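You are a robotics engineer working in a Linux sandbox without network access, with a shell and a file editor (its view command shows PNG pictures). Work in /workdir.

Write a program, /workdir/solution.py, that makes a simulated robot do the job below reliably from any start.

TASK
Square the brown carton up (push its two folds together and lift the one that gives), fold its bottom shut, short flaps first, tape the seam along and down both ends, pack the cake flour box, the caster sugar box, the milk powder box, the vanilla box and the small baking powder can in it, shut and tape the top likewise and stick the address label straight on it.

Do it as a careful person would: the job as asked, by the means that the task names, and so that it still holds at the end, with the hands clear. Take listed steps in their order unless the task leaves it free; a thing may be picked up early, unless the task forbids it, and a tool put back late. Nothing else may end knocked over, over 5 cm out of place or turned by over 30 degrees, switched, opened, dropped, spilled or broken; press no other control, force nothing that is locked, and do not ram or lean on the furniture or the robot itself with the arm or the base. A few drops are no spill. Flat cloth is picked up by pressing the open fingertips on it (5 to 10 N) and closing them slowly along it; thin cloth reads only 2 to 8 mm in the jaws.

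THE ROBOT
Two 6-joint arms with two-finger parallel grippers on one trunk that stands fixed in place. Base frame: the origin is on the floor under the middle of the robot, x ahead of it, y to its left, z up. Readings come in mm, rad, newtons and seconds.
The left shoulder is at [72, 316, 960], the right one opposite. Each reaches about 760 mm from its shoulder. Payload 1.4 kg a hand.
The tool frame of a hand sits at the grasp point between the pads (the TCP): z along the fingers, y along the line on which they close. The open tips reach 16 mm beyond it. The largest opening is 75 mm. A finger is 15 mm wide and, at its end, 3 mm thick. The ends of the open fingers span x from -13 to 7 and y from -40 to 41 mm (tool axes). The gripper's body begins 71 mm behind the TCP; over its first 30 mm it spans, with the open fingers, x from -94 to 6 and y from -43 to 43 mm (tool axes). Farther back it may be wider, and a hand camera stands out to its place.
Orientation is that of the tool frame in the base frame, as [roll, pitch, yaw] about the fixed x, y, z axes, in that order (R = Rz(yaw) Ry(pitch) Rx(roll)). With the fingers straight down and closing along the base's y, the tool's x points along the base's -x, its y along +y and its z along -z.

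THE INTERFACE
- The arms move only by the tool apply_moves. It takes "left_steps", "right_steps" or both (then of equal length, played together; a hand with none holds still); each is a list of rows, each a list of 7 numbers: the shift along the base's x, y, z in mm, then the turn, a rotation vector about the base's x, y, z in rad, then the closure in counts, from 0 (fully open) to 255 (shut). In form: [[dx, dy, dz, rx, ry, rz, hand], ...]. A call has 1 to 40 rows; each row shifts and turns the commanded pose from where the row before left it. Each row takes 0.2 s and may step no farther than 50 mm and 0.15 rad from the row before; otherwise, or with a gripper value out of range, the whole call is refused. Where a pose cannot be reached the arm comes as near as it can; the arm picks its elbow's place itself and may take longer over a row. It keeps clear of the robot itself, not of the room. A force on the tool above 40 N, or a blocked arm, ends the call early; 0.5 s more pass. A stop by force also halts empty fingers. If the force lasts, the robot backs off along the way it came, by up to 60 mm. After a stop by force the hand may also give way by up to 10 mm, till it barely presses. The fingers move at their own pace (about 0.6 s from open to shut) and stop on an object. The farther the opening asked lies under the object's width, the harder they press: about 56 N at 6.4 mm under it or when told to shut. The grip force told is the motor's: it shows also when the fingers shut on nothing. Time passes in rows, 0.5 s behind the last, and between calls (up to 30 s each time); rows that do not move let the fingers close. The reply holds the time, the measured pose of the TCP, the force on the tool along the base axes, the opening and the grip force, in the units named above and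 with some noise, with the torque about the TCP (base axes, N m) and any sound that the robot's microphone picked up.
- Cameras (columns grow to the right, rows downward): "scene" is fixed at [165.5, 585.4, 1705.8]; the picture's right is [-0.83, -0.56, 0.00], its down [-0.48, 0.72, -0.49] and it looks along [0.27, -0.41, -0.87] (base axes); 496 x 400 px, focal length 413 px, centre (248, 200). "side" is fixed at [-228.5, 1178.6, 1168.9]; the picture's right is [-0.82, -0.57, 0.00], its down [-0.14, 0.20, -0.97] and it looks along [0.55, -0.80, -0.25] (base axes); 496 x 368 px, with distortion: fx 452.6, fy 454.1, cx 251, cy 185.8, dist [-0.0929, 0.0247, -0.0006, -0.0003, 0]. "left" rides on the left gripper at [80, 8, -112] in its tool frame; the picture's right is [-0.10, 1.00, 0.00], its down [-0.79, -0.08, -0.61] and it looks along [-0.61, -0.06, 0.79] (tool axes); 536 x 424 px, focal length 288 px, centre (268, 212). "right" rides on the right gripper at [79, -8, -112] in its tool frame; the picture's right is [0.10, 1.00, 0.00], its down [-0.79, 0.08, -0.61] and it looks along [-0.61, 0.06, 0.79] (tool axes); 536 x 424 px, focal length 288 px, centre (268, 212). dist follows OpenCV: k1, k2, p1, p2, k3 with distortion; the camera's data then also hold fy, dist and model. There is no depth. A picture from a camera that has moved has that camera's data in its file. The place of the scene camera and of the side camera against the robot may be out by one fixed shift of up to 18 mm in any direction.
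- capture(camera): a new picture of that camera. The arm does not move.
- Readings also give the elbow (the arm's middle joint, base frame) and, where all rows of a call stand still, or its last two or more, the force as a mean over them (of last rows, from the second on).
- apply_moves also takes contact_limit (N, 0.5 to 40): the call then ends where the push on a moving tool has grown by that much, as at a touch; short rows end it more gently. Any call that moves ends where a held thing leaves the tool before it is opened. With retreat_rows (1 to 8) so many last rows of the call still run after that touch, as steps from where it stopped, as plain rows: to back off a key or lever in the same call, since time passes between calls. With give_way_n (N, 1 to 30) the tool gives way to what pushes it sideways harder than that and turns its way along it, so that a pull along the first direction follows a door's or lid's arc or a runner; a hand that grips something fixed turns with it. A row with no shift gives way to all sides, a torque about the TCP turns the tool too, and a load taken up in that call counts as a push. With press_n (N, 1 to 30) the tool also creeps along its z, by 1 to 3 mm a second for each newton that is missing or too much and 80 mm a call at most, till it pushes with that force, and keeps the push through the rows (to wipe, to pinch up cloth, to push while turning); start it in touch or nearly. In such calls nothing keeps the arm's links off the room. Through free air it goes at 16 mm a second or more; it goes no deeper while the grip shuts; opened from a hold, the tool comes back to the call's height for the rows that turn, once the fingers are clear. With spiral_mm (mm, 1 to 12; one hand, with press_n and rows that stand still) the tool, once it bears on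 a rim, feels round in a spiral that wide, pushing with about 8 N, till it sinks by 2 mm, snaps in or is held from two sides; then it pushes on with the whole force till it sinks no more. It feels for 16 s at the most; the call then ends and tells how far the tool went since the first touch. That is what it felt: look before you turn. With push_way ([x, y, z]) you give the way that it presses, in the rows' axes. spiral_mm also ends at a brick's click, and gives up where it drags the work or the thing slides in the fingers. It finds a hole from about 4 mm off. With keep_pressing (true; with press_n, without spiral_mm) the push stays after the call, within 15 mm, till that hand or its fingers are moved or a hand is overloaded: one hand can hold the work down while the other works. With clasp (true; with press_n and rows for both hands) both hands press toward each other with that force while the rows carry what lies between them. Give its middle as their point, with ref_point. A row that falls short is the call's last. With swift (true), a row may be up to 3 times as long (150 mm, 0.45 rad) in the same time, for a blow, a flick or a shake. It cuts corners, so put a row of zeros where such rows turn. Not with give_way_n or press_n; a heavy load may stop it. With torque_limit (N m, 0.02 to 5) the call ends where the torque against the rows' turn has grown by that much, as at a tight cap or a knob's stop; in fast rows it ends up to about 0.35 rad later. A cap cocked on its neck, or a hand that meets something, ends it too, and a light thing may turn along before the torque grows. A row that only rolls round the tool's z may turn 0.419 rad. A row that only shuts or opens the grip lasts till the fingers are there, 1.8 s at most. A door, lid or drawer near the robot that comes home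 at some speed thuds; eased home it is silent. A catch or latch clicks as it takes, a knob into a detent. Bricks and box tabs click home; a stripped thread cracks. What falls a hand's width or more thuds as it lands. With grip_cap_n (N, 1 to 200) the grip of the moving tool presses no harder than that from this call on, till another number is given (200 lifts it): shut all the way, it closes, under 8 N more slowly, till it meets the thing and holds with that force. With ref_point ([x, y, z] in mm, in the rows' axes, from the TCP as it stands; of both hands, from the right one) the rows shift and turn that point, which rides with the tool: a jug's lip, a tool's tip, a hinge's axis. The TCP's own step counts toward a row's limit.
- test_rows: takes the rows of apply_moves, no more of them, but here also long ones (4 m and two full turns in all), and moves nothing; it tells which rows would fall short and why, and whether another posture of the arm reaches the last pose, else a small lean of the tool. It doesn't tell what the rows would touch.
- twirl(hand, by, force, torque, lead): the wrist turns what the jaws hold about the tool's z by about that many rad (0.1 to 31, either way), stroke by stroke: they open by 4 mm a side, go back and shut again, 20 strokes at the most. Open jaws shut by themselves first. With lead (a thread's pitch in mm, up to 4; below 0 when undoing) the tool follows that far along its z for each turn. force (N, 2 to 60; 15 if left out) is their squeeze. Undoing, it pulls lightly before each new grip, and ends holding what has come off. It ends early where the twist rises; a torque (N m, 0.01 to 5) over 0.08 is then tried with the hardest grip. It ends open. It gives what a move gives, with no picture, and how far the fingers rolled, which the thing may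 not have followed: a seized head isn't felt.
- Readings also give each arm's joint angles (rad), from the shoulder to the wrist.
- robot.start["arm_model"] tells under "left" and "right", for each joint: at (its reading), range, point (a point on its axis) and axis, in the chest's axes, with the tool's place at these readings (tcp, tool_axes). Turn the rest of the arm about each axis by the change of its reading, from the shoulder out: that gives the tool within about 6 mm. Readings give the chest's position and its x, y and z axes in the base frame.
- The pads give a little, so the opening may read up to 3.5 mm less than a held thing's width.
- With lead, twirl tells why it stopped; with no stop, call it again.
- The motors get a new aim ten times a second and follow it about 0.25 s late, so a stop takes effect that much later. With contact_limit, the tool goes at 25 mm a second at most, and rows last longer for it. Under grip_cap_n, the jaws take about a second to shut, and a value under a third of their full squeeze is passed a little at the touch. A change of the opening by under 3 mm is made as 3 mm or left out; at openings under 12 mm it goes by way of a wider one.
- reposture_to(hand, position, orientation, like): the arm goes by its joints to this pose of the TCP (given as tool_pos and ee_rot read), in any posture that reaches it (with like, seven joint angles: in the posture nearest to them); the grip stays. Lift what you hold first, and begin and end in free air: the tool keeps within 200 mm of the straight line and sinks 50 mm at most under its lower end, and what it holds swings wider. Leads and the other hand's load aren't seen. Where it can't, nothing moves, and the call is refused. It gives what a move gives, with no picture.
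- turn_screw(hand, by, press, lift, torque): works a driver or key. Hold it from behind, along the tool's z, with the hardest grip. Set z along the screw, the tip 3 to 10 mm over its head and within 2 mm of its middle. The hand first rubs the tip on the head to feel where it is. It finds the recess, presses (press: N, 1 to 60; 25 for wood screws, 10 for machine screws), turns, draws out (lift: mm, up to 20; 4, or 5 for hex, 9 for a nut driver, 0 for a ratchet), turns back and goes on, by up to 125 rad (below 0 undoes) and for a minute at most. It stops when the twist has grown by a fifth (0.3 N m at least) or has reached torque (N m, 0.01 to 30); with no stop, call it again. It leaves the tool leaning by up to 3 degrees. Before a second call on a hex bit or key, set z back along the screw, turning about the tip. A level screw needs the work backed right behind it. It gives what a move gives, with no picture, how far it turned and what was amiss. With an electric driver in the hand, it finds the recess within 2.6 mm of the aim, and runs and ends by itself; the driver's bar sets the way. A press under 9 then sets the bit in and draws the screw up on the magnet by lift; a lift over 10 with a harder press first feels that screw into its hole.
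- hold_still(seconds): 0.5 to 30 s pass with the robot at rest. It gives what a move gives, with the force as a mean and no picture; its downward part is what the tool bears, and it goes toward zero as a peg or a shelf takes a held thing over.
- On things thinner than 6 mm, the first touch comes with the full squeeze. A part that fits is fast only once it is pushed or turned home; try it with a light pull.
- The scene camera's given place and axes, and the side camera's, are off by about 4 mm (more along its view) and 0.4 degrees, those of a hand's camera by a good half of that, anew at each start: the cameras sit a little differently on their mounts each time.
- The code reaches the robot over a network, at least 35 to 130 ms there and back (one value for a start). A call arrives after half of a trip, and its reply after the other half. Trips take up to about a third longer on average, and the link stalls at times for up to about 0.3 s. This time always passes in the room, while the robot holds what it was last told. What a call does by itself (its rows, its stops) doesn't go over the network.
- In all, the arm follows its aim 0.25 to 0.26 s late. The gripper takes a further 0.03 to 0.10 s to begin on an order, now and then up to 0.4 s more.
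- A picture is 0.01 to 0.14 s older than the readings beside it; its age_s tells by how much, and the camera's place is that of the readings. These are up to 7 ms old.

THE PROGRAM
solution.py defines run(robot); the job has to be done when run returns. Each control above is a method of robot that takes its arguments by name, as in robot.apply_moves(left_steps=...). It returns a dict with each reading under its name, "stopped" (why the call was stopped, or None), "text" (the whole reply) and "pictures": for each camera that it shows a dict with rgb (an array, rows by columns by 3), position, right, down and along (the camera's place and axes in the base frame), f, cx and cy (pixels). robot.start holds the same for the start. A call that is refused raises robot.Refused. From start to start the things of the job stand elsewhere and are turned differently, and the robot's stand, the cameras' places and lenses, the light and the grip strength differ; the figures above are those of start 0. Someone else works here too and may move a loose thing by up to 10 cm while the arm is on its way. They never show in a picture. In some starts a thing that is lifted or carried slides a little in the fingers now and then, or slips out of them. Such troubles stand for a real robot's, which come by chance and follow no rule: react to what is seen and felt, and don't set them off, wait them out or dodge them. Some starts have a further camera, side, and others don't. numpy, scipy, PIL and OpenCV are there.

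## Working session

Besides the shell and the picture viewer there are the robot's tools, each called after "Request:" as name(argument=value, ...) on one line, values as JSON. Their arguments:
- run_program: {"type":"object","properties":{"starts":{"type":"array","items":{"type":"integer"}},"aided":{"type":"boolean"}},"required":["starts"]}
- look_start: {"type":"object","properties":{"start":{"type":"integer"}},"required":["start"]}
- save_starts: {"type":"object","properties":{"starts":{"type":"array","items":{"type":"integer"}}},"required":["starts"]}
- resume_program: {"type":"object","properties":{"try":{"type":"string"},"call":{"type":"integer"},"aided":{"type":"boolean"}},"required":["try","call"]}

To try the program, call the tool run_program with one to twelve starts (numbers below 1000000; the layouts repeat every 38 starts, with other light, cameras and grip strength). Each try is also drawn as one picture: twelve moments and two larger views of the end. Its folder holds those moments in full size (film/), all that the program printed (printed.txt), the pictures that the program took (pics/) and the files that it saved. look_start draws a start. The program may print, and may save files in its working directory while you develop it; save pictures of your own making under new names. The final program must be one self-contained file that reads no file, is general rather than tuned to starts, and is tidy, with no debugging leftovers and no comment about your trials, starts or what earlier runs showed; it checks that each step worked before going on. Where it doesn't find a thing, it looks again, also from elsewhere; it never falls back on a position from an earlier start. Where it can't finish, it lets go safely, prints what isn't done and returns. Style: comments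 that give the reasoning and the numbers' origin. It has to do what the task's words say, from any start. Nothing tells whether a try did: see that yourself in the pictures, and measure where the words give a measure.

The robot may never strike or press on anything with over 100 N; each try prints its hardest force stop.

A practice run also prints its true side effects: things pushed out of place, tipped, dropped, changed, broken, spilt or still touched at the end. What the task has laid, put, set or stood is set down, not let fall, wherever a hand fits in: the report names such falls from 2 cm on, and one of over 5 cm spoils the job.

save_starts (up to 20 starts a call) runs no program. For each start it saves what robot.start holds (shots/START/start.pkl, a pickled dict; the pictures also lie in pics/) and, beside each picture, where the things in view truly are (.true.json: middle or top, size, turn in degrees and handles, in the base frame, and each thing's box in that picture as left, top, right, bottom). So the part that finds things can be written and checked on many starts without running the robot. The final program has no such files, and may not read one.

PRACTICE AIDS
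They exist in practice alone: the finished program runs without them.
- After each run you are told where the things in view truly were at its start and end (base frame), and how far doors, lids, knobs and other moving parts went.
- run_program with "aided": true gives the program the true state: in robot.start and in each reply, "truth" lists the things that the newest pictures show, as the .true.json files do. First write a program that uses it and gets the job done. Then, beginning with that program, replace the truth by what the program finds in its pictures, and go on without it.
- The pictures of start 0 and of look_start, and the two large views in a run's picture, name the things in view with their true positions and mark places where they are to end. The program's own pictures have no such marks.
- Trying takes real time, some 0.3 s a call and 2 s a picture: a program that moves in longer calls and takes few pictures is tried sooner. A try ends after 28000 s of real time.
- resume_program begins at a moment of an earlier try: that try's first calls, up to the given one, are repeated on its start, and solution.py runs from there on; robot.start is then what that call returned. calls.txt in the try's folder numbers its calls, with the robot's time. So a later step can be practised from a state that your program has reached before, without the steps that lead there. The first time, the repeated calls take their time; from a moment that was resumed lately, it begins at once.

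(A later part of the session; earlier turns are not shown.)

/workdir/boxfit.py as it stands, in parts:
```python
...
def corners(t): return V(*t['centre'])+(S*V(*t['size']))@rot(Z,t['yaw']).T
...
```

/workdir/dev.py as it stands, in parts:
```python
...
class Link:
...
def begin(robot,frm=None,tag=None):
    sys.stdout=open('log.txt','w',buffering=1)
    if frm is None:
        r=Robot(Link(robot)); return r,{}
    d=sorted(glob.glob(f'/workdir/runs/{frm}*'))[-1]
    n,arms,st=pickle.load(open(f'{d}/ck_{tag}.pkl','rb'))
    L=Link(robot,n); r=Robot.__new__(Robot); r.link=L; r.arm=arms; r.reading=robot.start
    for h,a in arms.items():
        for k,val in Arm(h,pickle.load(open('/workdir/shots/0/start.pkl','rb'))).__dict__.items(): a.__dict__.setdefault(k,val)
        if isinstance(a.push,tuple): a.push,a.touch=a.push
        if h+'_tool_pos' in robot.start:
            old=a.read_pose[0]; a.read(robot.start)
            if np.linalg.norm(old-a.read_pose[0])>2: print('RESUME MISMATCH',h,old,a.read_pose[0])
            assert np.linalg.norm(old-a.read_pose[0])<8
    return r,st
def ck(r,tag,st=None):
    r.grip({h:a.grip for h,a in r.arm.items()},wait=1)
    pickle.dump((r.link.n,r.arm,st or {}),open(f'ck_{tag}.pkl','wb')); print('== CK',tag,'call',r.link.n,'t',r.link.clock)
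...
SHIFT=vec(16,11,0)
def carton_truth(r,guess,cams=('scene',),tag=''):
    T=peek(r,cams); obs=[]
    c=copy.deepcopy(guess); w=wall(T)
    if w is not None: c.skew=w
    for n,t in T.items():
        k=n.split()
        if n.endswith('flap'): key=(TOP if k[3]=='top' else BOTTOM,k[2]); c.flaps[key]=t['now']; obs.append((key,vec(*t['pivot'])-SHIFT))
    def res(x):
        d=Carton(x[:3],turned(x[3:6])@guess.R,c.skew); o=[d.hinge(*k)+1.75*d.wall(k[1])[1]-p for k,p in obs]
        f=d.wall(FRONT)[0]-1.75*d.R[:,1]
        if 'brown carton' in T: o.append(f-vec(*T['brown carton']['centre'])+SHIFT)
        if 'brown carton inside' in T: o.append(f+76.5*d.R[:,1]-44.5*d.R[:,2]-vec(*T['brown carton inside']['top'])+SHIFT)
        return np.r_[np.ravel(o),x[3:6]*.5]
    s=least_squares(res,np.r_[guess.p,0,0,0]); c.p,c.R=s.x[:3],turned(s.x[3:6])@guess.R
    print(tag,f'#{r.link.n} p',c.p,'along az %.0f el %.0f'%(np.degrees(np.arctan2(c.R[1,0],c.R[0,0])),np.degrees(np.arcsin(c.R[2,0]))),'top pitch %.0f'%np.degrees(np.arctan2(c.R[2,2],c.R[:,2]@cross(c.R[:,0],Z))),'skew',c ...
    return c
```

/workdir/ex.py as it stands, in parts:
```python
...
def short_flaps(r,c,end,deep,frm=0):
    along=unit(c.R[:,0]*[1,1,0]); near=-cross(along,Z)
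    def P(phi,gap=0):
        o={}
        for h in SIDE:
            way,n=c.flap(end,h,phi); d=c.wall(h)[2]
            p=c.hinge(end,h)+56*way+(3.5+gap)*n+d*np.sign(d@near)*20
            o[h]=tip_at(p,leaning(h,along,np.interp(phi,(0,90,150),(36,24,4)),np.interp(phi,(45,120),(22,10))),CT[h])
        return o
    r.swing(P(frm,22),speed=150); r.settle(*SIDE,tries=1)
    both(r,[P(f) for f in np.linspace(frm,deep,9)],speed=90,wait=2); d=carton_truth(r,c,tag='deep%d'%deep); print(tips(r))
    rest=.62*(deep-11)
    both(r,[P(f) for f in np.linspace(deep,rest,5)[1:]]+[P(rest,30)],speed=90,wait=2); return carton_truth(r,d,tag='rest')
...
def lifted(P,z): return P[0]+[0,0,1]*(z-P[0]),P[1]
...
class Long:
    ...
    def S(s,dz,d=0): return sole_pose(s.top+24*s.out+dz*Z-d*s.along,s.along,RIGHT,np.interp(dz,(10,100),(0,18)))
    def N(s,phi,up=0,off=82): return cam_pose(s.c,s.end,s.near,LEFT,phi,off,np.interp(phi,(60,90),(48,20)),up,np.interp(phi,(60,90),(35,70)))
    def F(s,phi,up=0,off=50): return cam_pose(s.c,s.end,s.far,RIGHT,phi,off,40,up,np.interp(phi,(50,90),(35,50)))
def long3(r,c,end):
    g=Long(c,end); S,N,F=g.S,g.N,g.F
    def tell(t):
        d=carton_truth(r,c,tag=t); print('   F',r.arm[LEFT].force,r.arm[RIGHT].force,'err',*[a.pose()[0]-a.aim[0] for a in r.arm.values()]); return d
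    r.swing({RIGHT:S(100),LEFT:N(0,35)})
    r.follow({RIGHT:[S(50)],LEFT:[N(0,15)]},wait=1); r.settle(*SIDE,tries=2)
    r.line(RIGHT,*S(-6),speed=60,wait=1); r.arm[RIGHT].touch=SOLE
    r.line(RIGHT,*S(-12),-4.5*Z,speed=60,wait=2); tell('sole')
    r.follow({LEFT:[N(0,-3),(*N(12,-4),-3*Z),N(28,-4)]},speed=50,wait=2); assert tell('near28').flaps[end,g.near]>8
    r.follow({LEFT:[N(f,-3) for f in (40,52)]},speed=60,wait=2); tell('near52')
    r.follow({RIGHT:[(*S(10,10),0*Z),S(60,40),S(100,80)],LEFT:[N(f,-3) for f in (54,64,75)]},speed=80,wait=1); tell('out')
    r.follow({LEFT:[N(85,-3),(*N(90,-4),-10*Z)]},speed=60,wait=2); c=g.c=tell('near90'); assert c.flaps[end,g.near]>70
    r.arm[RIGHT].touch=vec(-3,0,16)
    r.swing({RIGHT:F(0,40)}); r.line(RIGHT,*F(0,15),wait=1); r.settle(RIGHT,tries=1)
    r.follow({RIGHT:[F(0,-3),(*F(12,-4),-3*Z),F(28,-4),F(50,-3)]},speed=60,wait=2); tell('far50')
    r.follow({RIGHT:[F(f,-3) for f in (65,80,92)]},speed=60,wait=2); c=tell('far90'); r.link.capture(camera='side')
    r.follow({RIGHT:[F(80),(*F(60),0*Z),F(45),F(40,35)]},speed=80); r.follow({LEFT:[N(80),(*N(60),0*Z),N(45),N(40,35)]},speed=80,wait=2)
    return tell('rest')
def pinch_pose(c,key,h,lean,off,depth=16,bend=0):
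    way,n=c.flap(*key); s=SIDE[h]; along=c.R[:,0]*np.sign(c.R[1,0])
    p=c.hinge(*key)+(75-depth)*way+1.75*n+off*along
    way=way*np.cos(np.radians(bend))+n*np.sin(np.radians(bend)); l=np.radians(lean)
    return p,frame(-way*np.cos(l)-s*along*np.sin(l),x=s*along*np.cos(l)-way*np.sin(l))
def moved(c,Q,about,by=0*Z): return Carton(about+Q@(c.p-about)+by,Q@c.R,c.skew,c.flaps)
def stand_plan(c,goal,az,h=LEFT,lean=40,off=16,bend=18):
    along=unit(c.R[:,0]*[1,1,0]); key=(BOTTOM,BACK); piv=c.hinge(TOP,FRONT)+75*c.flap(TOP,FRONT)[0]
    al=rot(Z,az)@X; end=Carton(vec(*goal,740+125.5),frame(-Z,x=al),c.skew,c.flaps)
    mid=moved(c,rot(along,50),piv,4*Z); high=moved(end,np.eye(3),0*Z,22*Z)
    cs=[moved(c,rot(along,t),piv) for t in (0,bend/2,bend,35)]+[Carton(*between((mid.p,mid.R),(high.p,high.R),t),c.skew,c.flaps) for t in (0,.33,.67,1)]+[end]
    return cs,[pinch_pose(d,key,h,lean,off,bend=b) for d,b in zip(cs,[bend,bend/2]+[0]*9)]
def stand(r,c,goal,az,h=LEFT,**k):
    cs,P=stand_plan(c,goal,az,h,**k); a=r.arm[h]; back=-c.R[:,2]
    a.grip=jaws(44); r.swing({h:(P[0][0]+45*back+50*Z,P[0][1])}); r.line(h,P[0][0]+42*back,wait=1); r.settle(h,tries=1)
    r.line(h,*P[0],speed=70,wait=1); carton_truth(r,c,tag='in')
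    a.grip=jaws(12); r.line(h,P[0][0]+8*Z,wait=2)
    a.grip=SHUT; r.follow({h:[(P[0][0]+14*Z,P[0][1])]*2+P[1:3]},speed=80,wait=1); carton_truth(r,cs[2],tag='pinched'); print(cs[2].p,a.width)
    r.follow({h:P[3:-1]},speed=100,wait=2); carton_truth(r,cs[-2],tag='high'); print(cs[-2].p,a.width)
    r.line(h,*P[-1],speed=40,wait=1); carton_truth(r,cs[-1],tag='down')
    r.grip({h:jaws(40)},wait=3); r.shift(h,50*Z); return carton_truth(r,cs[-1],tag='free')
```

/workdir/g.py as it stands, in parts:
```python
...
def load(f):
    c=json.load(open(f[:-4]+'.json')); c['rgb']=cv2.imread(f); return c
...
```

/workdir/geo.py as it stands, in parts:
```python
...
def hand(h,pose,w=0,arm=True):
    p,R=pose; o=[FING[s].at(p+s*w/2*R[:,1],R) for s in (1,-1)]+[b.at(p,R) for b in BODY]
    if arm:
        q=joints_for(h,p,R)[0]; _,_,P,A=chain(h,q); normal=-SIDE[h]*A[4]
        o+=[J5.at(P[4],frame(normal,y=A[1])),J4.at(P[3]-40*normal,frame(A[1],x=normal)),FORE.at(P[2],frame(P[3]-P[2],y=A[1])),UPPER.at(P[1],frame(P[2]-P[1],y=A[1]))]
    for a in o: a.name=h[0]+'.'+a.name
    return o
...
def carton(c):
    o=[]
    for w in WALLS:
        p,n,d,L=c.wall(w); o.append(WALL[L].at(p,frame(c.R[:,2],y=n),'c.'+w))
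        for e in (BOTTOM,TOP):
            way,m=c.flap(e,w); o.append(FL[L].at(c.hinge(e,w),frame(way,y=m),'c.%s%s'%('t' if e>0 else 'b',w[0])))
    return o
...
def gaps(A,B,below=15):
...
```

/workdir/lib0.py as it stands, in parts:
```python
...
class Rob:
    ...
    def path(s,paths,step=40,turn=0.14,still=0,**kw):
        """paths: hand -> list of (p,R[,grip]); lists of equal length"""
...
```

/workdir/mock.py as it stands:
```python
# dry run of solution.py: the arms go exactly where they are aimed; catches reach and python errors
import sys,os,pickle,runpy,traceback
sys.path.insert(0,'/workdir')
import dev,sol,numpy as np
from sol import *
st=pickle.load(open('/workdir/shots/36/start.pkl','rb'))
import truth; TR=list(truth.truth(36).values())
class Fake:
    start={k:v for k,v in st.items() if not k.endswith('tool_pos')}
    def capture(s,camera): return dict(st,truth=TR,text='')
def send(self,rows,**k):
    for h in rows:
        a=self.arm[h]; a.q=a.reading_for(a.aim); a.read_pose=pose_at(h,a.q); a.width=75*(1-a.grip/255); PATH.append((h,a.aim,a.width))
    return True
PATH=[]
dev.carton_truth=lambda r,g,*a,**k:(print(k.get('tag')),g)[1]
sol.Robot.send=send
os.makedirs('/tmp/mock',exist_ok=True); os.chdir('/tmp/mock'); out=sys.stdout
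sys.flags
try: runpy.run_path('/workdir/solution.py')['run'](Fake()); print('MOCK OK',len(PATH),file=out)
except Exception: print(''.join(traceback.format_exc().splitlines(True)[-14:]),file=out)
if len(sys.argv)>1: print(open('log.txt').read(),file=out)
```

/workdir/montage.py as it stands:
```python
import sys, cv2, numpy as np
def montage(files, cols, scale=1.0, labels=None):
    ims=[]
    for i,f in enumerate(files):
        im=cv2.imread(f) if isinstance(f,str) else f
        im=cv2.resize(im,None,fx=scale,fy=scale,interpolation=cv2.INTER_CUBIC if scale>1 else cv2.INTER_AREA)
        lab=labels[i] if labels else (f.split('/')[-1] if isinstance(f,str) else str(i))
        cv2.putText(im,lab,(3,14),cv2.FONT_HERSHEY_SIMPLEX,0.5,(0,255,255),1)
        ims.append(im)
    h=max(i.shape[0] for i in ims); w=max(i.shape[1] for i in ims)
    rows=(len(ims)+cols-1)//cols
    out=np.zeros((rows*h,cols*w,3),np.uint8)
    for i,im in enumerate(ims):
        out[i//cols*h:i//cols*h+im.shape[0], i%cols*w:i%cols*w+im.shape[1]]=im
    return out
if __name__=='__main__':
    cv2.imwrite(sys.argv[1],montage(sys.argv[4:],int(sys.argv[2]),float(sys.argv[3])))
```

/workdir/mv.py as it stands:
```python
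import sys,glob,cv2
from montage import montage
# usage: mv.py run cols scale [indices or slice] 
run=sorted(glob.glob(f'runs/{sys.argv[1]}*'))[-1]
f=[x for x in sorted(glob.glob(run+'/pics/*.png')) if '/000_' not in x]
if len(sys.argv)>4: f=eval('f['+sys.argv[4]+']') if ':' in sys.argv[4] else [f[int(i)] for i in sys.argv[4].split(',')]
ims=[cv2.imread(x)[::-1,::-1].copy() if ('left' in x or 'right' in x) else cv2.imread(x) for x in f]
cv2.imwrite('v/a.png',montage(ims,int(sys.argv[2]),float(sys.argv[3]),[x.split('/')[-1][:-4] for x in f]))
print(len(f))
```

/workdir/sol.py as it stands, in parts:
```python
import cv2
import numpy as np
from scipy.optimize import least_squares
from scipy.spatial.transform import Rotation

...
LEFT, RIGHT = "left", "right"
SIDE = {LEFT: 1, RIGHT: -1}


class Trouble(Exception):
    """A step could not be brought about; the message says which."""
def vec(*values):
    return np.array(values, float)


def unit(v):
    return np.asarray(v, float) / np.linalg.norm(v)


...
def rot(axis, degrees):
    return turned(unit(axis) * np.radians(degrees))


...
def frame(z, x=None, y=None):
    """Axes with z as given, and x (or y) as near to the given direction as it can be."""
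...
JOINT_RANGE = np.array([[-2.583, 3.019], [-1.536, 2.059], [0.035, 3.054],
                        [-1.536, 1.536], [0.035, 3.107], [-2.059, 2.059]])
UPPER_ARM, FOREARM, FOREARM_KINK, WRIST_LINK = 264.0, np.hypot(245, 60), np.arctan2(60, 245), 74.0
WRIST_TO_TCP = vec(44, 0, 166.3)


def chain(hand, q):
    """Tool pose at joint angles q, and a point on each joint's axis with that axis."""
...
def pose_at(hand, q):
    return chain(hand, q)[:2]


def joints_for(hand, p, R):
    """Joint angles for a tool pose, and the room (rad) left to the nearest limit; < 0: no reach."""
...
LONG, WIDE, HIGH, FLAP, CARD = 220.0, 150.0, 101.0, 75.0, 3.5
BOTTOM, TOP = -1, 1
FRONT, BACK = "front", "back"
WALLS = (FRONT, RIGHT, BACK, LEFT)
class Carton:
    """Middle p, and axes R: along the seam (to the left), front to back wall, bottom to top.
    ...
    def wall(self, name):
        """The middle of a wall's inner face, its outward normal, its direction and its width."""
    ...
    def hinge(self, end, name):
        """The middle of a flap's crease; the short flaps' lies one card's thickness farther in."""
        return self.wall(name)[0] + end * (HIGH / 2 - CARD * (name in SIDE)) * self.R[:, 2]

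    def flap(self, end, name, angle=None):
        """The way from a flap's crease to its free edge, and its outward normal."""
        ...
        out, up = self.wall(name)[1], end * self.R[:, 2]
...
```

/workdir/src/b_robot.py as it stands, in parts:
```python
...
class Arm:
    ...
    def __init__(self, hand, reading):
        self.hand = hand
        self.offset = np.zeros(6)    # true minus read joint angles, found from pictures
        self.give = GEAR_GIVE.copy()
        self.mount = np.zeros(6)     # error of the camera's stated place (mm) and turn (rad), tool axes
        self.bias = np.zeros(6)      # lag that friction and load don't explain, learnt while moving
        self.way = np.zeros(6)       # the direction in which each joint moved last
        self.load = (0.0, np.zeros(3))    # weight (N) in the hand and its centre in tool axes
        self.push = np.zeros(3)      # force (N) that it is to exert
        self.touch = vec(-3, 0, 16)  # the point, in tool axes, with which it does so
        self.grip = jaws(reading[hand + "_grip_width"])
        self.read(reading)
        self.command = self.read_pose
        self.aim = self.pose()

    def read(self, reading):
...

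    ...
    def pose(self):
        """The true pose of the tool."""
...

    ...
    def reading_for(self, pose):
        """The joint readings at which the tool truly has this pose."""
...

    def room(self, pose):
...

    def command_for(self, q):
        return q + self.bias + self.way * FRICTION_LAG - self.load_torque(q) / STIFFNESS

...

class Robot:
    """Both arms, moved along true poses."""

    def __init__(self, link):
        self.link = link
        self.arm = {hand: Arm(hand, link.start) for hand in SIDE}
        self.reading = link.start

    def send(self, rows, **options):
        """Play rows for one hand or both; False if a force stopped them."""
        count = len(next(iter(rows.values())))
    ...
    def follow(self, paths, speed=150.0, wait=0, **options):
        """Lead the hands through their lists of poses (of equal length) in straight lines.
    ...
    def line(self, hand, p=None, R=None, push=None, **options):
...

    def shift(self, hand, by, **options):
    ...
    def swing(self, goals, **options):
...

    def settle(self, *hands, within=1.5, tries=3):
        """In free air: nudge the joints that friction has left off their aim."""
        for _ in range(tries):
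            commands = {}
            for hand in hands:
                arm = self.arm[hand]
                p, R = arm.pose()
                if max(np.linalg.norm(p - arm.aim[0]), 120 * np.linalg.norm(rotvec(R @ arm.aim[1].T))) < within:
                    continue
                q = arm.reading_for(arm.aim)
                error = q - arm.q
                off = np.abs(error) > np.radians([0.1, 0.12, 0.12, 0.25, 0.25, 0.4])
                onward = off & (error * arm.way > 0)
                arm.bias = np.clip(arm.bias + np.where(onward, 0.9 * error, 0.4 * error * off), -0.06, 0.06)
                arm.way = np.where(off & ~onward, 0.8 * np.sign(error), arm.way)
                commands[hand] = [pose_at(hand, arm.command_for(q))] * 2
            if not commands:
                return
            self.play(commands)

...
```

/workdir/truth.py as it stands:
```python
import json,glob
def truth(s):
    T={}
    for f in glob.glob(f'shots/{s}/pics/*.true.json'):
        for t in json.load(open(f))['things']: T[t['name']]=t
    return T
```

View /workdir/v/a.png

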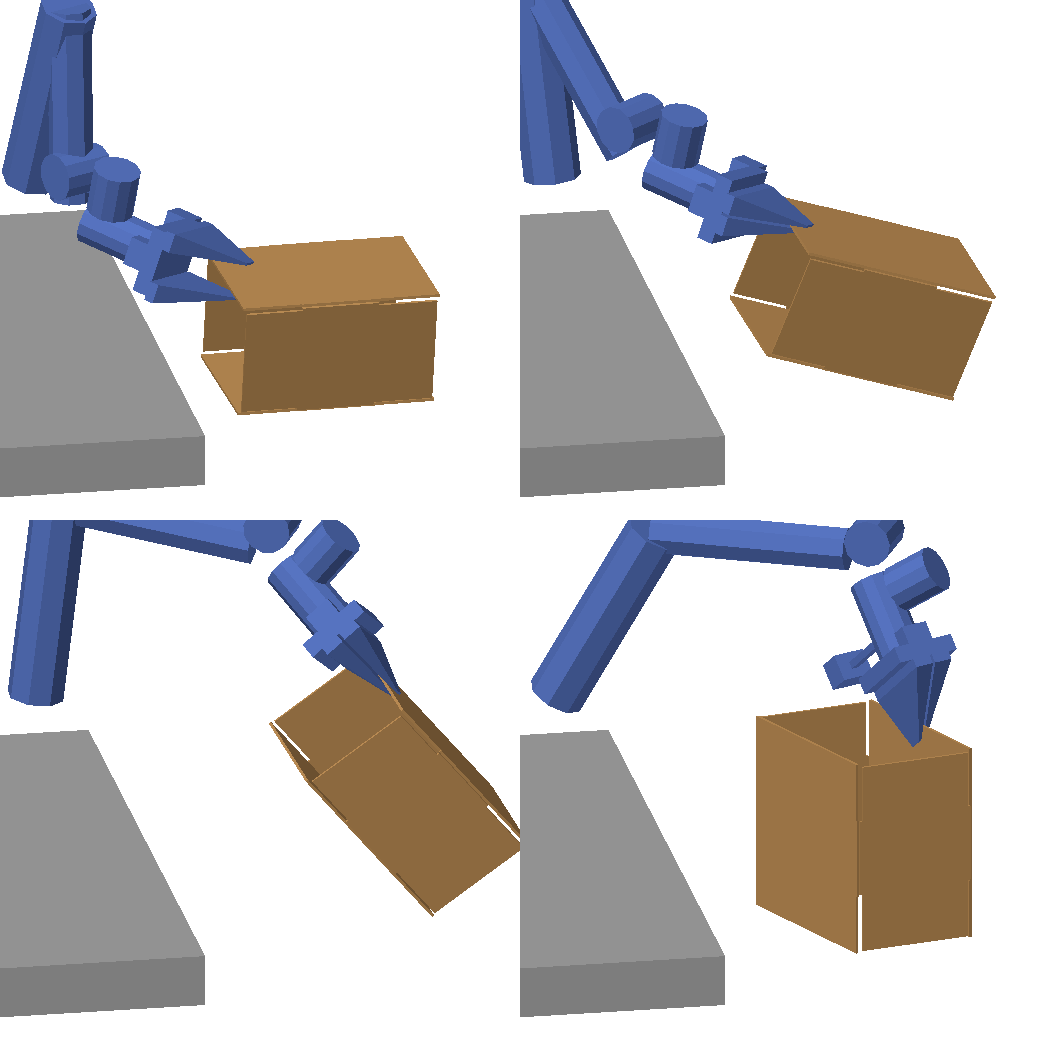

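```bash
cd /workdir && python3 - <<'EOF'
s=open('ex.py').read()
a=s.index('def stand_plan'); b=s.index('def stand(')
s=s[:a]+'''def corners(c): return np.array([c.hinge(e,w)+k*75*c.flap(e,w)[0]+3.5*c.wall(w)[1]+s*c.wall(w)[3]/2*c.wall(w)[2] for e in (BOTTOM,TOP) for w in WALLS for s in (1,-1) for k in (0,1)])
def resting(c,gap=0): return moved(c,np.eye(3),0*Z,(740+gap-corners(c)[:,2].min())*Z)
def stand_plan(c,goal,az,h=LEFT,lean=34,off=-20,bend=22):
    along=unit(c.R[:,0]*[1,1,0]); key=(BOTTOM,BACK); az0=np.degrees(np.arctan2(along[1],along[0])); cs=[]
    for th,t,gap in ((0,0,0),(bend/2,0,0),(bend,0,0),(38,0,2),(55,.15,10),(72,.5,18),(90,1,22),(90,1,-1)):
        cs.append(resting(Carton(c.p+t*(vec(*goal,0)-c.p),rot(Z,t*(az-az0))@rot(along,th)@c.R,c.skew,c.flaps),gap))
    return cs,[pinch_pose(d,key,h,lean,off,bend=b) for d,b in zip(cs,[bend,bend/2]+[0]*9)]
'''+s[b:]
open('ex.py','w').write(s)
EOF
cat > solution.py <<'EOF'
import sys; sys.path.insert(0,'/workdir')
from ex import *
def run(robot):
    r,st=begin(robot,'027','over'); c=st['c']
    r.shift(RIGHT,-120*Y+60*Z)
    c=st['c']=stand(r,c,(420,10),115); ck(r,'stood',st)
    c=st['c']=short_flaps(r,c,BOTTOM,135)
    r.follow({h:[lifted(a.aim,1020)] for h,a in r.arm.items()}); ck(r,'short',st)
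    c=st['c']=long3(r,c,BOTTOM); ck(r,'long',st)
EOF
python3 -O mock.py
```

```text
    c=st['c']=stand(r,c,(420,10),115); ck(r,'stood',st)
              ~~~~~^^^^^^^^^^^^^^^^^^
  File "/workdir/ex.py", line 191, in stand
    r.grip({h:jaws(40)},wait=3); r.shift(h,50*Z); return carton_truth(r,cs[-1],tag='free')
                                 ~~~~~~~^^^^^^^^
  File "/workdir/sol.py", line 310, in shift
    return self.line(hand, self.arm[hand].aim[0] + by, **options)
           ~~~~~~~~~^^^^^^^^^^^^^^^^^^^^^^^^^^^^^^^^^^^^^^^^^^^^^
  File "/workdir/sol.py", line 307, in line
    return self.follow({hand: [pose]}, **options)
           ~~~~~~~~~~~^^^^^^^^^^^^^^^^^^^^^^^^^^^
  File "/workdir/sol.py", line 278, in follow
    raise Trouble(f"the {hand} arm cannot reach {np.round(pose[0])}")
sol.Trouble: the left arm cannot reach [ 503.    9. 1024.]
```

```bash
cd /workdir && sed -i 's/r.grip({h:jaws(40)},wait=3); r.shift(h,50\*Z); return/r.grip({h:jaws(40)},wait=3); r.shift(h,-55*a.aim[1][:,2]); return/' ex.py && python3 -O mock.py
```

```text
MOCK OK 41
```

Request:
resume_program(try="027_start36", call=73, aided=true)

```text
start 36: the program crashed; ended at 128 s after 29 calls; force stops 0; side effects: kit carton front bottom is still touched; kit carton left bottom is still touched; kit carton right bottom is still touched; picture: runs/036_start36/film.png
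truly, at the start (base frame, mm): brown carton middle [423.0, 95.0, 742.0], turned -88.0 degrees; cake flour box middle [457.0, 333.0, 764.0], turned -170.0 degrees; brown carton inside top [379.0, 94.0, 818.0], turned -88.0 degrees; caster sugar box middle [442.0, 417.0, 761.0], turned -170.0 degrees; milk powder box middle [472.0, 500.0, 759.0], turned -170.0 degrees; vanilla box middle [455.0, 566.0, 758.0], turned -170.0 degrees; small baking powder can middle [365.0, 514.0, 764.0], turned -170.0 degrees; address label middle [393.0, -417.0, 823.0], turned -88.0 degrees; brown carton back bottom flap middle [338.0, -57.0, 751.0], turned to 0.0 degrees (shut 90.0, open 0.0); brown carton front bottom flap middle [334.0, 92.0, 742.0], turned to 0.0 degrees (shut 90.0, open 0.0); brown carton left bottom flap middle [337.0, 128.0, 748.0], turned to 0.0 degrees (shut 90.0, open 0.0); brown carton back wall middle [427.0, -55.0, 751.0], turned to 178.0 degrees (shut 90.0, open 0.0); brown carton left wall middle [422.0, 130.0, 748.0], turned to 2.0 degrees (shut 90.0, open 0.0); brown carton back top flap middle [516.0, -53.0, 751.0], turned to 0.0 degrees (shut 90.0, open 0.0); brown carton front top flap middle [512.0, 97.0, 742.0], turned to 0.0 degrees (shut 90.0, open 0.0); brown carton left top flap middle [507.0, 132.0, 748.0], turned to 0.0 degrees (shut 90.0, open 0.0)
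truly, at the end (base frame, mm): brown carton middle [315.0, 39.0, 866.0], turned -35.0 degrees; cake flour box middle [457.0, 333.0, 764.0], turned -170.0 degrees; brown carton inside top [359.0, 102.0, 911.0], turned -35.0 degrees; caster sugar box middle [442.0, 417.0, 761.0], turned -170.0 degrees; milk powder box middle [472.0, 500.0, 759.0], turned -170.0 degrees; vanilla box middle [455.0, 566.0, 758.0], turned -170.0 degrees; small baking powder can middle [365.0, 514.0, 764.0], turned -170.0 degrees; address label middle [393.0, -417.0, 823.0], turned -88.0 degrees; brown carton back bottom flap middle [436.0, 132.0, 955.0], turned to 0.8 degrees (shut 90.0, open 0.0); brown carton front bottom flap middle [314.0, 38.0, 955.0], turned to -2.1 degrees (shut 90.0, open 0.0); brown carton left bottom flap middle [285.0, 150.0, 951.0], turned to 0.8 degrees (shut 90.0, open 0.0); brown carton right bottom flap middle [467.0, 21.0, 951.0], turned to 0.4 degrees (shut 90.0, open 0.0); brown carton back wall middle [436.0, 133.0, 866.0], turned to 107.9 degrees (shut 90.0, open 0.0); brown carton left wall middle [284.0, 150.0, 866.0], turned to 72.1 degrees (shut 90.0, open 0.0); brown carton right wall middle [467.0, 21.0, 866.0], turned to 72.1 degrees (shut 90.0, open 0.0); brown carton back top flap middle [436.0, 132.0, 778.0], turned to 1.3 degrees (shut 90.0, open 0.0)
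truly, parts that move: brown carton back bottom flap turns from 90 (shut) to 0 (open) degrees: 0 at the start, -2.6 to 0.8 on the way, 0.8 at the end; brown carton front bottom flap turns from 90 (shut) to 0 (open) degrees: 0 at the start, -2.5 to 1.3 on the way, -2.1 at the end; brown carton left bottom flap turns from 90 (shut) to 0 (open) degrees: 0 at the start, -0.7 to 3.3 on the way, 0.8 at the end; brown carton back wall turns from 90 (shut) to 0 (open) degrees: 178 at the start, 102.5 to 178 on the way, 107.9 at the end; brown carton left wall turns from 90 (shut) to 0 (open) degrees: 2 at the start, 2 to 77.5 on the way, 72.1 at the end; brown carton back top flap turns from 90 (shut) to 0 (open) degrees: 0 at the start, 0 to 1.3 on the way, 1.3 at the end; brown carton front top flap turns from 90 (shut) to 0 (open) degrees: 0 at the start, 0 to 0.4 on the way, 0.4 at the end; brown carton left top flap turns from 90 (shut) to 0 (open) degrees: 0 at the start, 0 to 0 on the way, 0 at the end
Traceback (most recent call last):
  File "solution.py", line 9, in run
    c=st['c']=long3(r,c,BOTTOM); ck(r,'long',st)
              ~~~~~^^^^^^^^^^^^
  File "/workdir/ex.py", line 158, in long3
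    r.line(RIGHT,*S(-6),speed=60,wait=1); r.arm[RIGHT].touch=SOLE
    ~~~~~~^^^^^^^^^^^^^^^^^^^^^^^^^^^^^^
  File "/workdir/sol.py", line 307, in line
    return self.follow({hand: [pose]}, **options)
           ~~~~~~~~~~~^^^^^^^^^^^^^^^^^^^^^^^^^^^
  File "/workdir/sol.py", line 278, in follow
    raise Trouble(f"the {hand} arm cannot reach {np.round(pose[0])}")
sol.Trouble: the right arm cannot reach [380. 114. 943.]
```

```bash
cd /workdir && cat runs/036_start36/log.txt && ls runs/036_start36/pics && python3 mv.py 036 4 1
```

```text
in #79 p [398.9  61.8 811. ] along az 88 el 0 top pitch 0 skew 63.9 bf=1 res 0.7/6
pinched #82 p [406.   54.6 857.1] along az 89 el -1 top pitch -21 skew 72.6 bf=1 res 0.5/5
[401.9  78.  858.2] 3.2
high #84 p [437.1  -5.6 882.1] along az 116 el -4 top pitch -86 skew 72.9 bb=-2 bf=1 res 0.4/5
[420.   10.  887.5] 3.2
down #86 p [426.7  -2.5 866.3] along az 116 el 0 top pitch -90 skew 73.6 bf=1 res 0.4/5
free #89 p [427.3  -2.5 866.3] along az 116 el -0 top pitch -90 skew 73.5 bf=1 res 0.4/5
== CK stood call 90 t 109.0
deep135 #94 p [400.9  56.3 866.3] along az 129 el -0 top pitch -90 skew 71.5 br=2 res 0.5/5
[array([352.3,  60.7, 864.7]), array([451.2, -59.6, 883.9])]
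rest #96 p [396.5  55.6 866.3] along az 129 el 0 top pitch -90 skew 72.1 br=2 res 0.3/5
== CK short call 98 t 121.7
098_scene.json
098_scene.png
101_scene.json
101_scene.png
103_scene.json
103_scene.png
105_scene.json
105_scene.png
108_scene.json
108_scene.png
114_scene.json
114_scene.png
116_scene.json
116_scene.png
7
```

View /workdir/v/a.png

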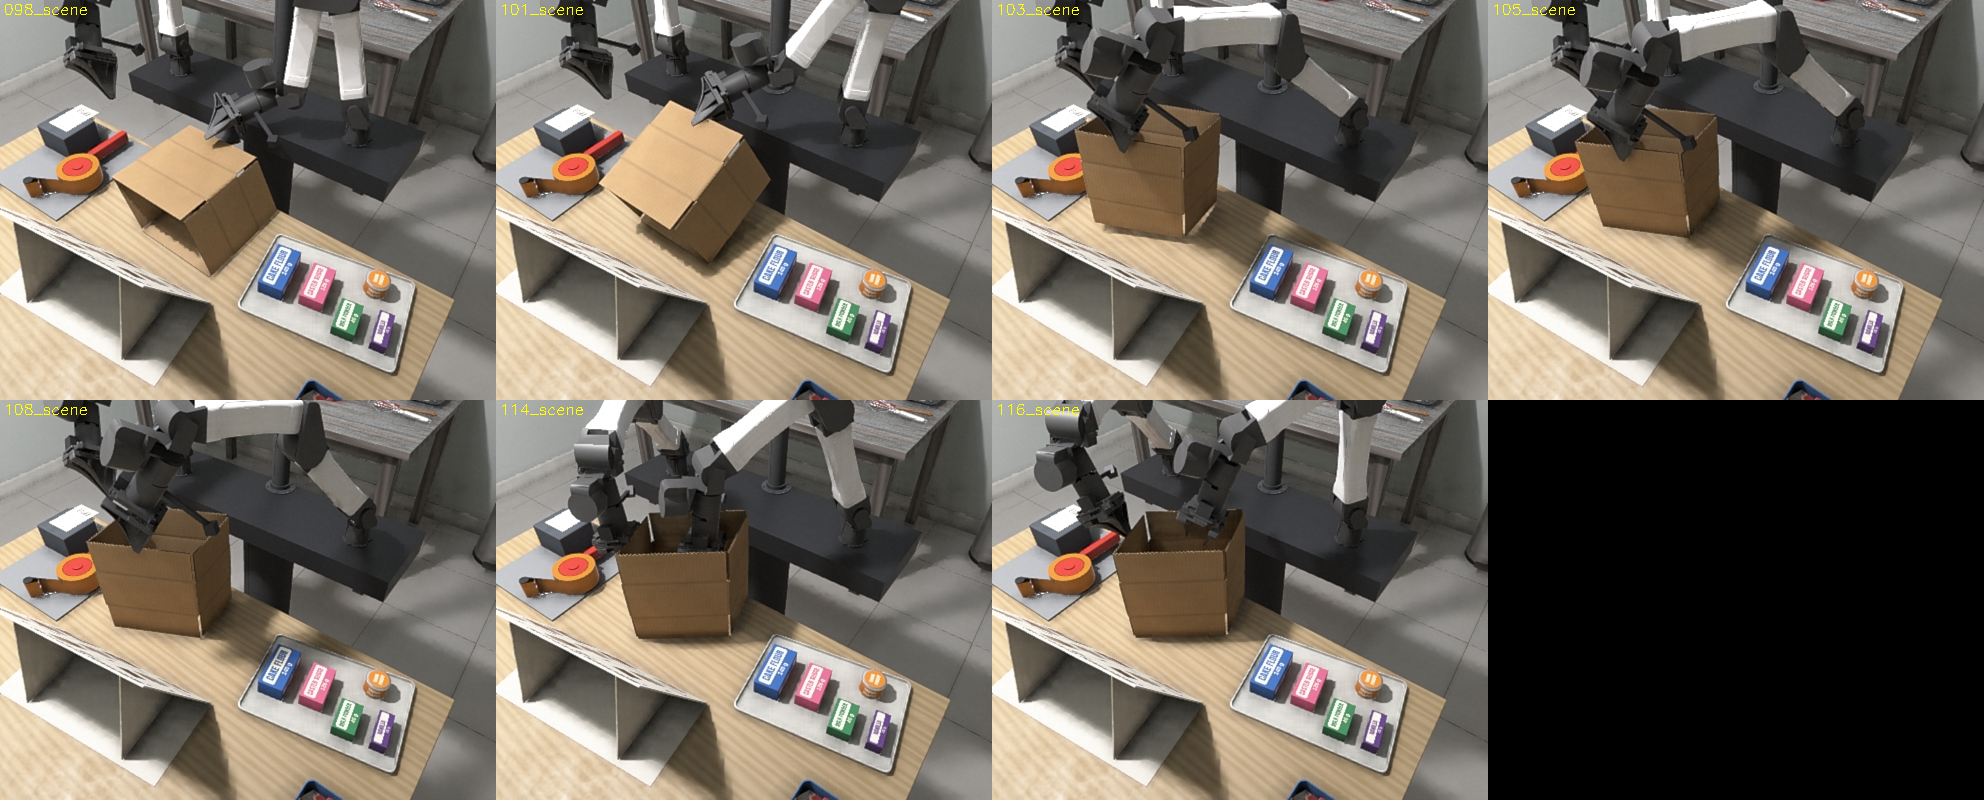

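```bash
cd /workdir && cat build.py
python3 - <<'EOF'
import sys; sys.path.insert(0,'/workdir')
from ex import *; import geo
n,arms,st=pickle.load(open('/workdir/runs/027_start36/ck_over.pkl','rb')); c=st['c']
cs,P=stand_plan(c,(420,10),115); g=(P[0][0]-45*c.R[:,2]+50*Z,P[0][1])
q0,q1=joints_for(LEFT,*arms[LEFT].aim)[0],joints_for(LEFT,*g)[0]
for t in np.linspace(0,1,7):
    p=pose_at(LEFT,q0+t*(q1-q0)); print(p[0],geo.gaps(geo.hand(LEFT,p,44),geo.carton(c),30))
import truth
for k,v in truth.truth(36).items(): print(k,{a:b for a,b in v.items() if a in('centre','size','yaw','top')})
EOF
```

```text
import glob,sys
src='\n\n'.join(open(f).read().rstrip('\n')+'\n' for f in sorted(glob.glob('/workdir/src/*.py')))
open('/workdir/sol.py','w').write(src)
if len(sys.argv)>1: open('/workdir/solution.py','w').write(src)
[406.9  66.7 953.7] {}
[389.8  43.6 930.2] {'l.finger|c.back': 14, 'l.finger|c.bb': 26}
[369.9  24.4 916.8] {'l.finger|c.back': 3, 'l.finger|c.bb': 3}
[345.3  11.2 913.3] {'l.finger|c.bb': -2, 'l.finger|c.back': 11, 'l.finger|c.right': 28, 'l.finger|c.br': 28}
[315.5   6.9 918.2] {'l.finger|c.bb': -2, 'l.finger|c.back': 22, 'l.finger|c.br': 27}
[282.2  14.4 928.7] {'l.finger|c.bb': 5}
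[249.   35.6 941.8] {'l.finger|c.bb': 20}
brown carton {'centre': [423.0, 95.0, 742.0], 'size': [220.0, 101.0, 4.0], 'yaw': -88.0}
cake flour box {'centre': [457.0, 333.0, 764.0], 'size': [110.0, 55.0, 40.0], 'yaw': -170.0}
brown carton inside {'top': [379.0, 94.0, 818.0], 'size': [208.0, 138.0], 'yaw': -88.0}
caster sugar box {'centre': [442.0, 417.0, 761.0], 'size': [90.0, 50.0, 35.0], 'yaw': -170.0}
milk powder box {'centre': [472.0, 500.0, 759.0], 'size': [70.0, 45.0, 30.0], 'yaw': -170.0}
vanilla box {'centre': [455.0, 566.0, 758.0], 'size': [75.0, 30.0, 28.0], 'yaw': -170.0}
small baking powder can {'centre': [365.0, 514.0, 764.0], 'size': [50.0, 50.0, 40.0], 'yaw': -170.0}
address label {'centre': [393.0, -417.0, 823.0], 'size': [76.0, 114.0, 0.0], 'yaw': -88.0}
brown carton back bottom flap {'centre': [338.0, -57.0, 751.0]}
brown carton front bottom flap {'centre': [334.0, 92.0, 742.0]}
brown carton left bottom flap {'centre': [337.0, 128.0, 748.0]}
brown carton back wall {'centre': [427.0, -55.0, 751.0]}
brown carton left wall {'centre': [422.0, 130.0, 748.0]}
brown carton back top flap {'centre': [516.0, -53.0, 751.0]}
brown carton front top flap {'centre': [512.0, 97.0, 742.0]}
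brown carton left top flap {'centre': [507.0, 132.0, 748.0]}
```

```bash
cd /workdir && cat > src/b_room.py <<'EOF'
# ----------------------------------------------------------------------------------------------
# Keeping clear: the things are boxes, and an arm is a cloud of points and balls.
# ----------------------------------------------------------------------------------------------
TABLE = 740.0


class Box:
    def __init__(self, p, R, size):
        self.p, self.R, self.size = np.asarray(p, float), R, np.asarray(size, float)

    def corners(self):
        return self.p + (np.array(list(product((-0.5, 0.5), repeat=3))) * self.size) @ self.R.T


def gaps(balls, boxes):
    """The least distance from balls (x, y, z, radius) to each box; below zero they are inside."""
    axes = np.array([box.R for box in boxes])
    local = balls[:, :3] @ axes - np.einsum("bi,bij->bj", np.array([box.p for box in boxes]), axes)[:, None]
    over = np.abs(local) - np.array([box.size for box in boxes])[:, None] / 2
    return (np.linalg.norm(np.maximum(over, 0), axis=2) + np.minimum(over.max(2), 0) - balls[:, 3]).min(1)


def carried(balls, p, R):
    return np.column_stack([p + balls[:, :3] @ R.T, balls[:, 3]])


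def rod(a, b, radius, count):
    return np.column_stack([np.linspace(a, b, count), np.full(count, radius)])


# The gripper in tool axes, as stated and as measured in the scene camera's pictures: a finger is a
# wedge from its 20 x 3 mm end to its 110 x 25 mm root; behind come rail, motor and camera.
FINGER = np.vstack([rod((x0, y0, 16), (x1, y1, -58), 0, 8) for y0, y1 in ((0, 0), (3, 25))
                    for x0, x1 in zip(np.linspace(-13, 7, 5), np.linspace(-107, 7, 5))])
HAND_BODY = np.vstack([rod((x, -33, -75), (x, 33, -75), 12, 5) for x in np.linspace(-88, -6, 5)]
                      + [rod((-44, 0, -110), (-44, 0, -170), 30, 3), rod((-83, 0, -98), (-83, 0, -98), 18, 1),
                         rod((0, 0, -122), (55, 0, -122), 8, 4), rod((82, -8, -123), (82, 8, -123), 21, 2)])


def arm_balls(hand, q, width, held=None):
    """The arm from the elbow on, with what it holds (balls in tool axes)."""
    p, R, points, axes = chain(hand, q)
    finger, normal = FINGER + [0, width / 2, 0, 0], -SIDE[hand] * axes[4]
    on_tool = [finger, finger * [1, -1, 1, 1], HAND_BODY] + ([] if held is None else [held])
    knuckle = points[3] - 40 * normal
    return np.vstack([carried(np.vstack(on_tool), p, R), rod(points[4] - 70 * normal, points[4] - 40 * normal, 32, 2),
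                      rod(knuckle - 14 * axes[3], knuckle + 14 * axes[3], 35, 2), rod(points[2], points[3], 30, 8)])


class Room:
    """The things round the arms, each a list of boxes under its name."""

    def __init__(self):
        square = np.eye(3)
        self.things = {"table": [Box((700, 0, TABLE - 50), square, (1060, 1800, 100))],
                       "robot": [Box((34, 0, 830), square, (268, 840, 66)), Box((0, 0, 1300), square, (70, 70, 900))]}

    def boxes(self, but=()):
        return [box for name, boxes in self.things.items() if name not in but for box in boxes]

    def clearance(self, balls, others=None, but=()):
        least = gaps(balls, self.boxes(but)).min()
        if others is not None:
            least = min(least, (cdist(balls[:, :3], others[:, :3]) - balls[:, 3:] - others[:, 3]).min())
        return least

    def route(self, arm, goal, others, margin=24.0):
        """Poses that take an arm to a goal with the margin kept, save near ends that have less.

        The shortest way over a net of postures is tried, and where it fails that link is struck out.
        """
        hand, width = arm.hand, max(arm.width, 75 * (1 - arm.grip / 255))

        def free(q):
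            return self.clearance(arm_balls(hand, q, width, arm.held), others)

        ends = [joints_for(hand, *pose[:2])[0] for pose in (arm.aim, goal)]
        allowed = [(pose, free(q)) for pose, q in zip((arm.aim, goal), ends)]

        def fine(q):
            here = pose_at(hand, q)
            return free(q) >= min(margin, *(have - 2 + 0.2 * np.linalg.norm(here[0] - pose[0]) for pose, have in allowed))

        def steps(a, b):
            count = int(np.abs((b - a) * JOINT_LEVER).sum() / 22) + 1
            return [a + (b - a) * (k + 1) / count for k in range(count)]

        dice, nodes, verdicts = np.random.default_rng(0), list(ends), {}
        for spread in (0, 0.12, 0.25, 0.4, 0.5):
            if spread:
                near = [joints_for(hand, p + far * way, R)[0] for p, R in (arm.aim[:2], goal[:2]) for far in (250 * spread, 500 * spread)
                        for way in (Z, -R[:, 2], unit(Z - R[:, 2]), SIDE[hand] * Y, -X)]
                near += [ends[0] + dice.uniform(-0.1, 1.1) * (ends[1] - ends[0]) + dice.normal(0, spread, 6) for _ in range(50)]
                nodes += [q for q in np.clip(near, *(JOINT_RANGE + [0.06, -0.06]).T)
                          if joints_for(hand, *pose_at(hand, q))[1] > 0.03 and fine(q)]
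            lengths = cdist(np.array(nodes) * JOINT_LEVER, np.array(nodes) * JOINT_LEVER) + 40
            for _ in range(120):
                for (i, j), good in verdicts.items():
                    lengths[i, j] *= good
                before = dijkstra(lengths, indices=0, return_predecessors=True)[1]
                if before[1] < 0:
                    break
                way = [1]
                while way[0] != 0:
                    way.insert(0, before[way[0]])
                for i, j in zip(way, way[1:]):
                    if (i, j) not in verdicts:
                        between_them = steps(nodes[i], nodes[j])
                        verdicts[i, j] = verdicts[j, i] = all(map(fine, between_them[1::2] + between_them[::2]))
                    if not verdicts[i, j]:
                        break
                else:
                    return [nodes[i] for i in way]
        raise Trouble(f"the {hand} arm finds no free way to {np.round(goal[0])}")
EOF
python3 - <<'EOF'
import re
s=open('/workdir/src/a_base.py').read()
s=s.replace('''import cv2
import numpy as np
from scipy.optimize import least_squares
''','''from itertools import product

import cv2
import numpy as np
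from scipy.optimize import least_squares
from scipy.sparse.csgraph import dijkstra
from scipy.spatial.distance import cdist
''').replace('''WRIST_TO_TCP = vec(44, 0, 166.3)
''','''WRIST_TO_TCP = vec(44, 0, 166.3)
JOINT_LEVER = vec(400, 400, 330, 230, 170, 110)    # about how far a radian of each joint moves the hand
''')
open('/workdir/src/a_base.py','w').write(s)
s=open('/workdir/src/b_robot.py').read()
s=s.replace('''        self.push = np.zeros(3) ''','''        self.held = None             # its shape, as balls in tool axes
        self.push = np.zeros(3) ''')
s=s.replace('''    def command_for(self, q):''','''    def balls(self, q=None):
        return arm_balls(self.hand, joints_for(self.hand, *self.aim)[0] if q is None else q, self.width, self.held)

    def command_for(self, q):''')
s=s.replace('''        self.reading = link.start

''','''        self.reading = link.start
        self.room = Room()

''')
s=s.replace('''    def settle(self''','''    def travel(self, goals, speed=220.0, **options):
        """Take hands to their goals by free ways: together if they stay apart, else one after the other."""
        if len(goals) == 2:
            ways = {hand: self.room.route(self.arm[hand], goal, None) for hand, goal in goals.items()}
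            count = max(len(spaced(way)) for way in ways.values())
            ways = {hand: spaced(way, count) for hand, way in ways.items()}
            apart = [apartness(self.arm[LEFT].balls(a), self.arm[RIGHT].balls(b)) for a, b in zip(ways[LEFT], ways[RIGHT])]
            if min(apart) >= min(35, apart[0] - 2, apart[-1] - 2):
                return self.follow({hand: [pose_at(hand, q) for q in way] for hand, way in ways.items()}, speed, **options)
        # The hand whose goal lies farther from the other hand goes first.
        for hand in sorted(goals, key=lambda h: -apartness(self.arm[h].balls(joints_for(h, *goals[h][:2])[0]), self.arm[OTHER[h]].balls())):
            way = spaced(self.room.route(self.arm[hand], goals[hand], self.arm[OTHER[hand]].balls()))
            self.follow({hand: [pose_at(hand, q) for q in way]}, speed, **options)

    def settle(self''')
s=s.replace('''class Robot:''','''def spaced(way, count=None):
    """Evenly spaced postures along a way through joint space, some 30 mm apart unless a count is given."""
    gone = np.r_[0, np.cumsum(np.linalg.norm(np.diff(way, axis=0) * JOINT_LEVER, axis=1) + 1e-6)]
    at = np.linspace(0, gone[-1], 1 + (count or int(gone[-1] / 30) + 1))[1:]
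    return np.column_stack([np.interp(at, gone, joint) for joint in np.transpose(way)])


class Robot:''')
open('/workdir/src/b_robot.py','w').write(s)
s=open('/workdir/src/b_room.py').read()
s=s.replace('''            least = min(least, (cdist(balls[:, :3], others[:, :3]) - balls[:, 3:] - others[:, 3]).min())
''','''            least = min(least, apartness(balls, others))
''').replace('''def carried(''','''def apartness(a, b):
    return (cdist(a[:, :3], b[:, :3]) - a[:, 3:] - b[:, 3]).min()


def carried(''').replace("Poses that take an arm","Postures that take an arm")
open('/workdir/src/b_room.py','w').write(s)
s=open('/workdir/src/a_base.py').read()
s=s.replace('''SIDE = {LEFT: 1, RIGHT: -1}
''','''SIDE = {LEFT: 1, RIGHT: -1}
OTHER = {LEFT: RIGHT, RIGHT: LEFT}
''')
open('/workdir/src/a_base.py','w').write(s)
s=open('/workdir/src/d_carton.py').read()
s+='''
    def boxes(self):
        panels = []
        for name in WALLS:
            middle, out, _, width = self.wall(name)
            panels.append(Box(middle + CARD / 2 * out, frame(self.R[:, 2], y=out), (width, CARD, HIGH)))
            for end in (BOTTOM, TOP):
                way, normal = self.flap(end, name)
                panels.append(Box(self.hinge(end, name) + FLAP / 2 * way + CARD / 2 * normal, frame(way, y=normal),
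                                  (width - 2 * CARD * (name in SIDE), CARD, FLAP)))
        return panels
'''
open('/workdir/src/d_carton.py','w').write(s)
s=open('/workdir/dev.py').read()
s=s.replace("r=Robot(Link(robot)); return r,{}","r=Robot(Link(robot)); furnish(r); return r,{}")
s=s.replace("    return r,st\n","    r.room=Room(); furnish(r)\n    if 'c' in st: r.room.things['carton']=st['c'].boxes()\n    return r,st\n")
s=s.replace("'res %.1f/%d'%(np.abs(s.fun).max(),len(obs)))\n","'res %.1f/%d'%(np.abs(s.fun).max(),len(obs)))\n    r.room.things['carton']=c.boxes()\n")
s+='''
def gun_boxes(o,Rg): return [Box(o+Rg@vec(*p),Rg,s) for p,s in (((-90,-17,0),(126,22,28)),((34,7.5,3),(104,104,58)),((115,-38,0),(78,48,56)))]
def furnish(r,n=36):
    import truth; T=truth.truth(n); th=r.room.things
    for k,t in T.items():
        if k.endswith(('box','can')): th[k]=[Box(vec(*t['centre'])-SHIFT,rot(Z,t['yaw']),t['size'])]
    l=T['address label']; p,R=vec(*l['centre'])-SHIFT,rot(Z,l['yaw']); G=R@rot(Z,90)
    th['feeder']=[Box(p*[1,1,0]+784*Z+18*G[:,0],G,(155,120,80))]
    th['gun']=gun_boxes(p*[1,1,0]+G@vec(89,147,777),G)
    th['leaflet']=[Box((760,70,850),np.eye(3),(200,420,220))]
'''
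open('/workdir/dev.py','w').write(s)
s=open('/workdir/ex.py').read()
s=s.replace("r.swing({h:(P[0][0]+45*back+50*Z,P[0][1])}); r.line(h,P[0][0]+42*back,wait=1)","r.travel({h:(P[0][0]+55*back,P[0][1])}); r.line(h,P[0][0]+42*back,wait=1)")
s=s.replace("r.swing(P(frm,22),speed=150)","r.travel(P(frm,22))").replace("r.swing({RIGHT:S(100),LEFT:N(0,35)})","r.travel({RIGHT:S(100),LEFT:N(0,35)})").replace("r.swing({RIGHT:F(0,40)})","r.travel({RIGHT:F(0,40)})")
open('/workdir/ex.py','w').write(s)
EOF
python3 build.py
cat > mock.py <<'EOF'
# dry run of solution.py: the arms go exactly where they are aimed; catches reach and python errors
import sys,os,pickle,runpy,traceback,time
sys.path.insert(0,'/workdir')
import dev,sol,numpy as np
from sol import *
st=pickle.load(open('/workdir/shots/36/start.pkl','rb'))
import truth; TR=list(truth.truth(36).values())
class Fake:
    start={k:v for k,v in st.items() if not k.endswith('tool_pos')}
    def capture(s,camera): return dict(st,truth=TR,text='')
def send(self,rows,**k):
    for h in rows:
        a=self.arm[h]; a.q=a.reading_for(a.aim); a.read_pose=pose_at(h,a.q); a.width=75*(1-a.grip/255); PATH.append((h,a.aim,a.width))
    ROWS.append(len(rows[h]))
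    return True
PATH=[]; ROWS=[]
def ct(r,g,*a,**k): print(k.get('tag')); r.room.things['carton']=g.boxes(); return g
dev.carton_truth=ct
sol.Robot.send=send
_f=sol.Robot.follow
def follow(self,paths,*a,**k):
    worst={}
    for i in range(len(next(iter(paths.values())))):
        B={h:(arm.balls(joints_for(h,*paths[h][i][:2])[0]) if h in paths else arm.balls()) for h,arm in self.arm.items()}
        for h in paths:
            for n,b in self.room.things.items(): worst[h[0]+'|'+n]=min(worst.get(h[0]+'|'+n,99),gaps(B[h],b).min())
        worst['l|r']=min(worst.get('l|r',99),apartness(B[LEFT],B[RIGHT]))
    w={k:round(v) for k,v in worst.items() if v<(12 if 'carton' not in k else 5)}
    if w: print('   near',sys._getframe(1).f_code.co_name,sys._getframe(1).f_lineno,w)
    return _f(self,paths,*a,**k)
sol.Robot.follow=follow
os.makedirs('/tmp/mock',exist_ok=True); os.chdir('/tmp/mock'); out=sys.stdout; t=time.time()
try: runpy.run_path('/workdir/solution.py')['run'](Fake()); print('MOCK OK calls',len(ROWS),'robot s',round(sum(ROWS)*.2+len(ROWS)*.6),'cpu',round(time.time()-t,1),file=out)
except Exception: print(''.join(traceback.format_exc().splitlines(True)[-14:]),file=out)
if len(sys.argv)>1: print(open('log.txt').read(),file=out)
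EOF
python3 -O mock.py 1
```

```text
Traceback (most recent call last):
  File "/workdir/mock.py", line 33, in <module>
    try: runpy.run_path('/workdir/solution.py')['run'](Fake()); print('MOCK OK calls',len(ROWS),'robot s',round(sum(ROWS)*.2+len(ROWS)*.6),'cpu',round(time.time()-t,1),file=out)
         ~~~~~~~~~~~~~~~~~~~~~~~~~~~~~~~~~~~~~~~~~~~~~^^^^^^^^
  File "/workdir/solution.py", line 4, in run
    r,st=begin(robot,'027','over'); c=st['c']
         ~~~~~^^^^^^^^^^^^^^^^^^^^
  File "/workdir/dev.py", line 33, in begin
    r.room=Room(); furnish(r)
                   ~~~~~~~^^^
  File "/workdir/dev.py", line 97, in furnish
    l=T['address label']; p,R=vec(*l['centre'])-SHIFT,rot(Z,l['yaw']); G=R@rot(Z,90)
      ~^^^^^^^^^^^^^^^^^
KeyError: 'address label'
```

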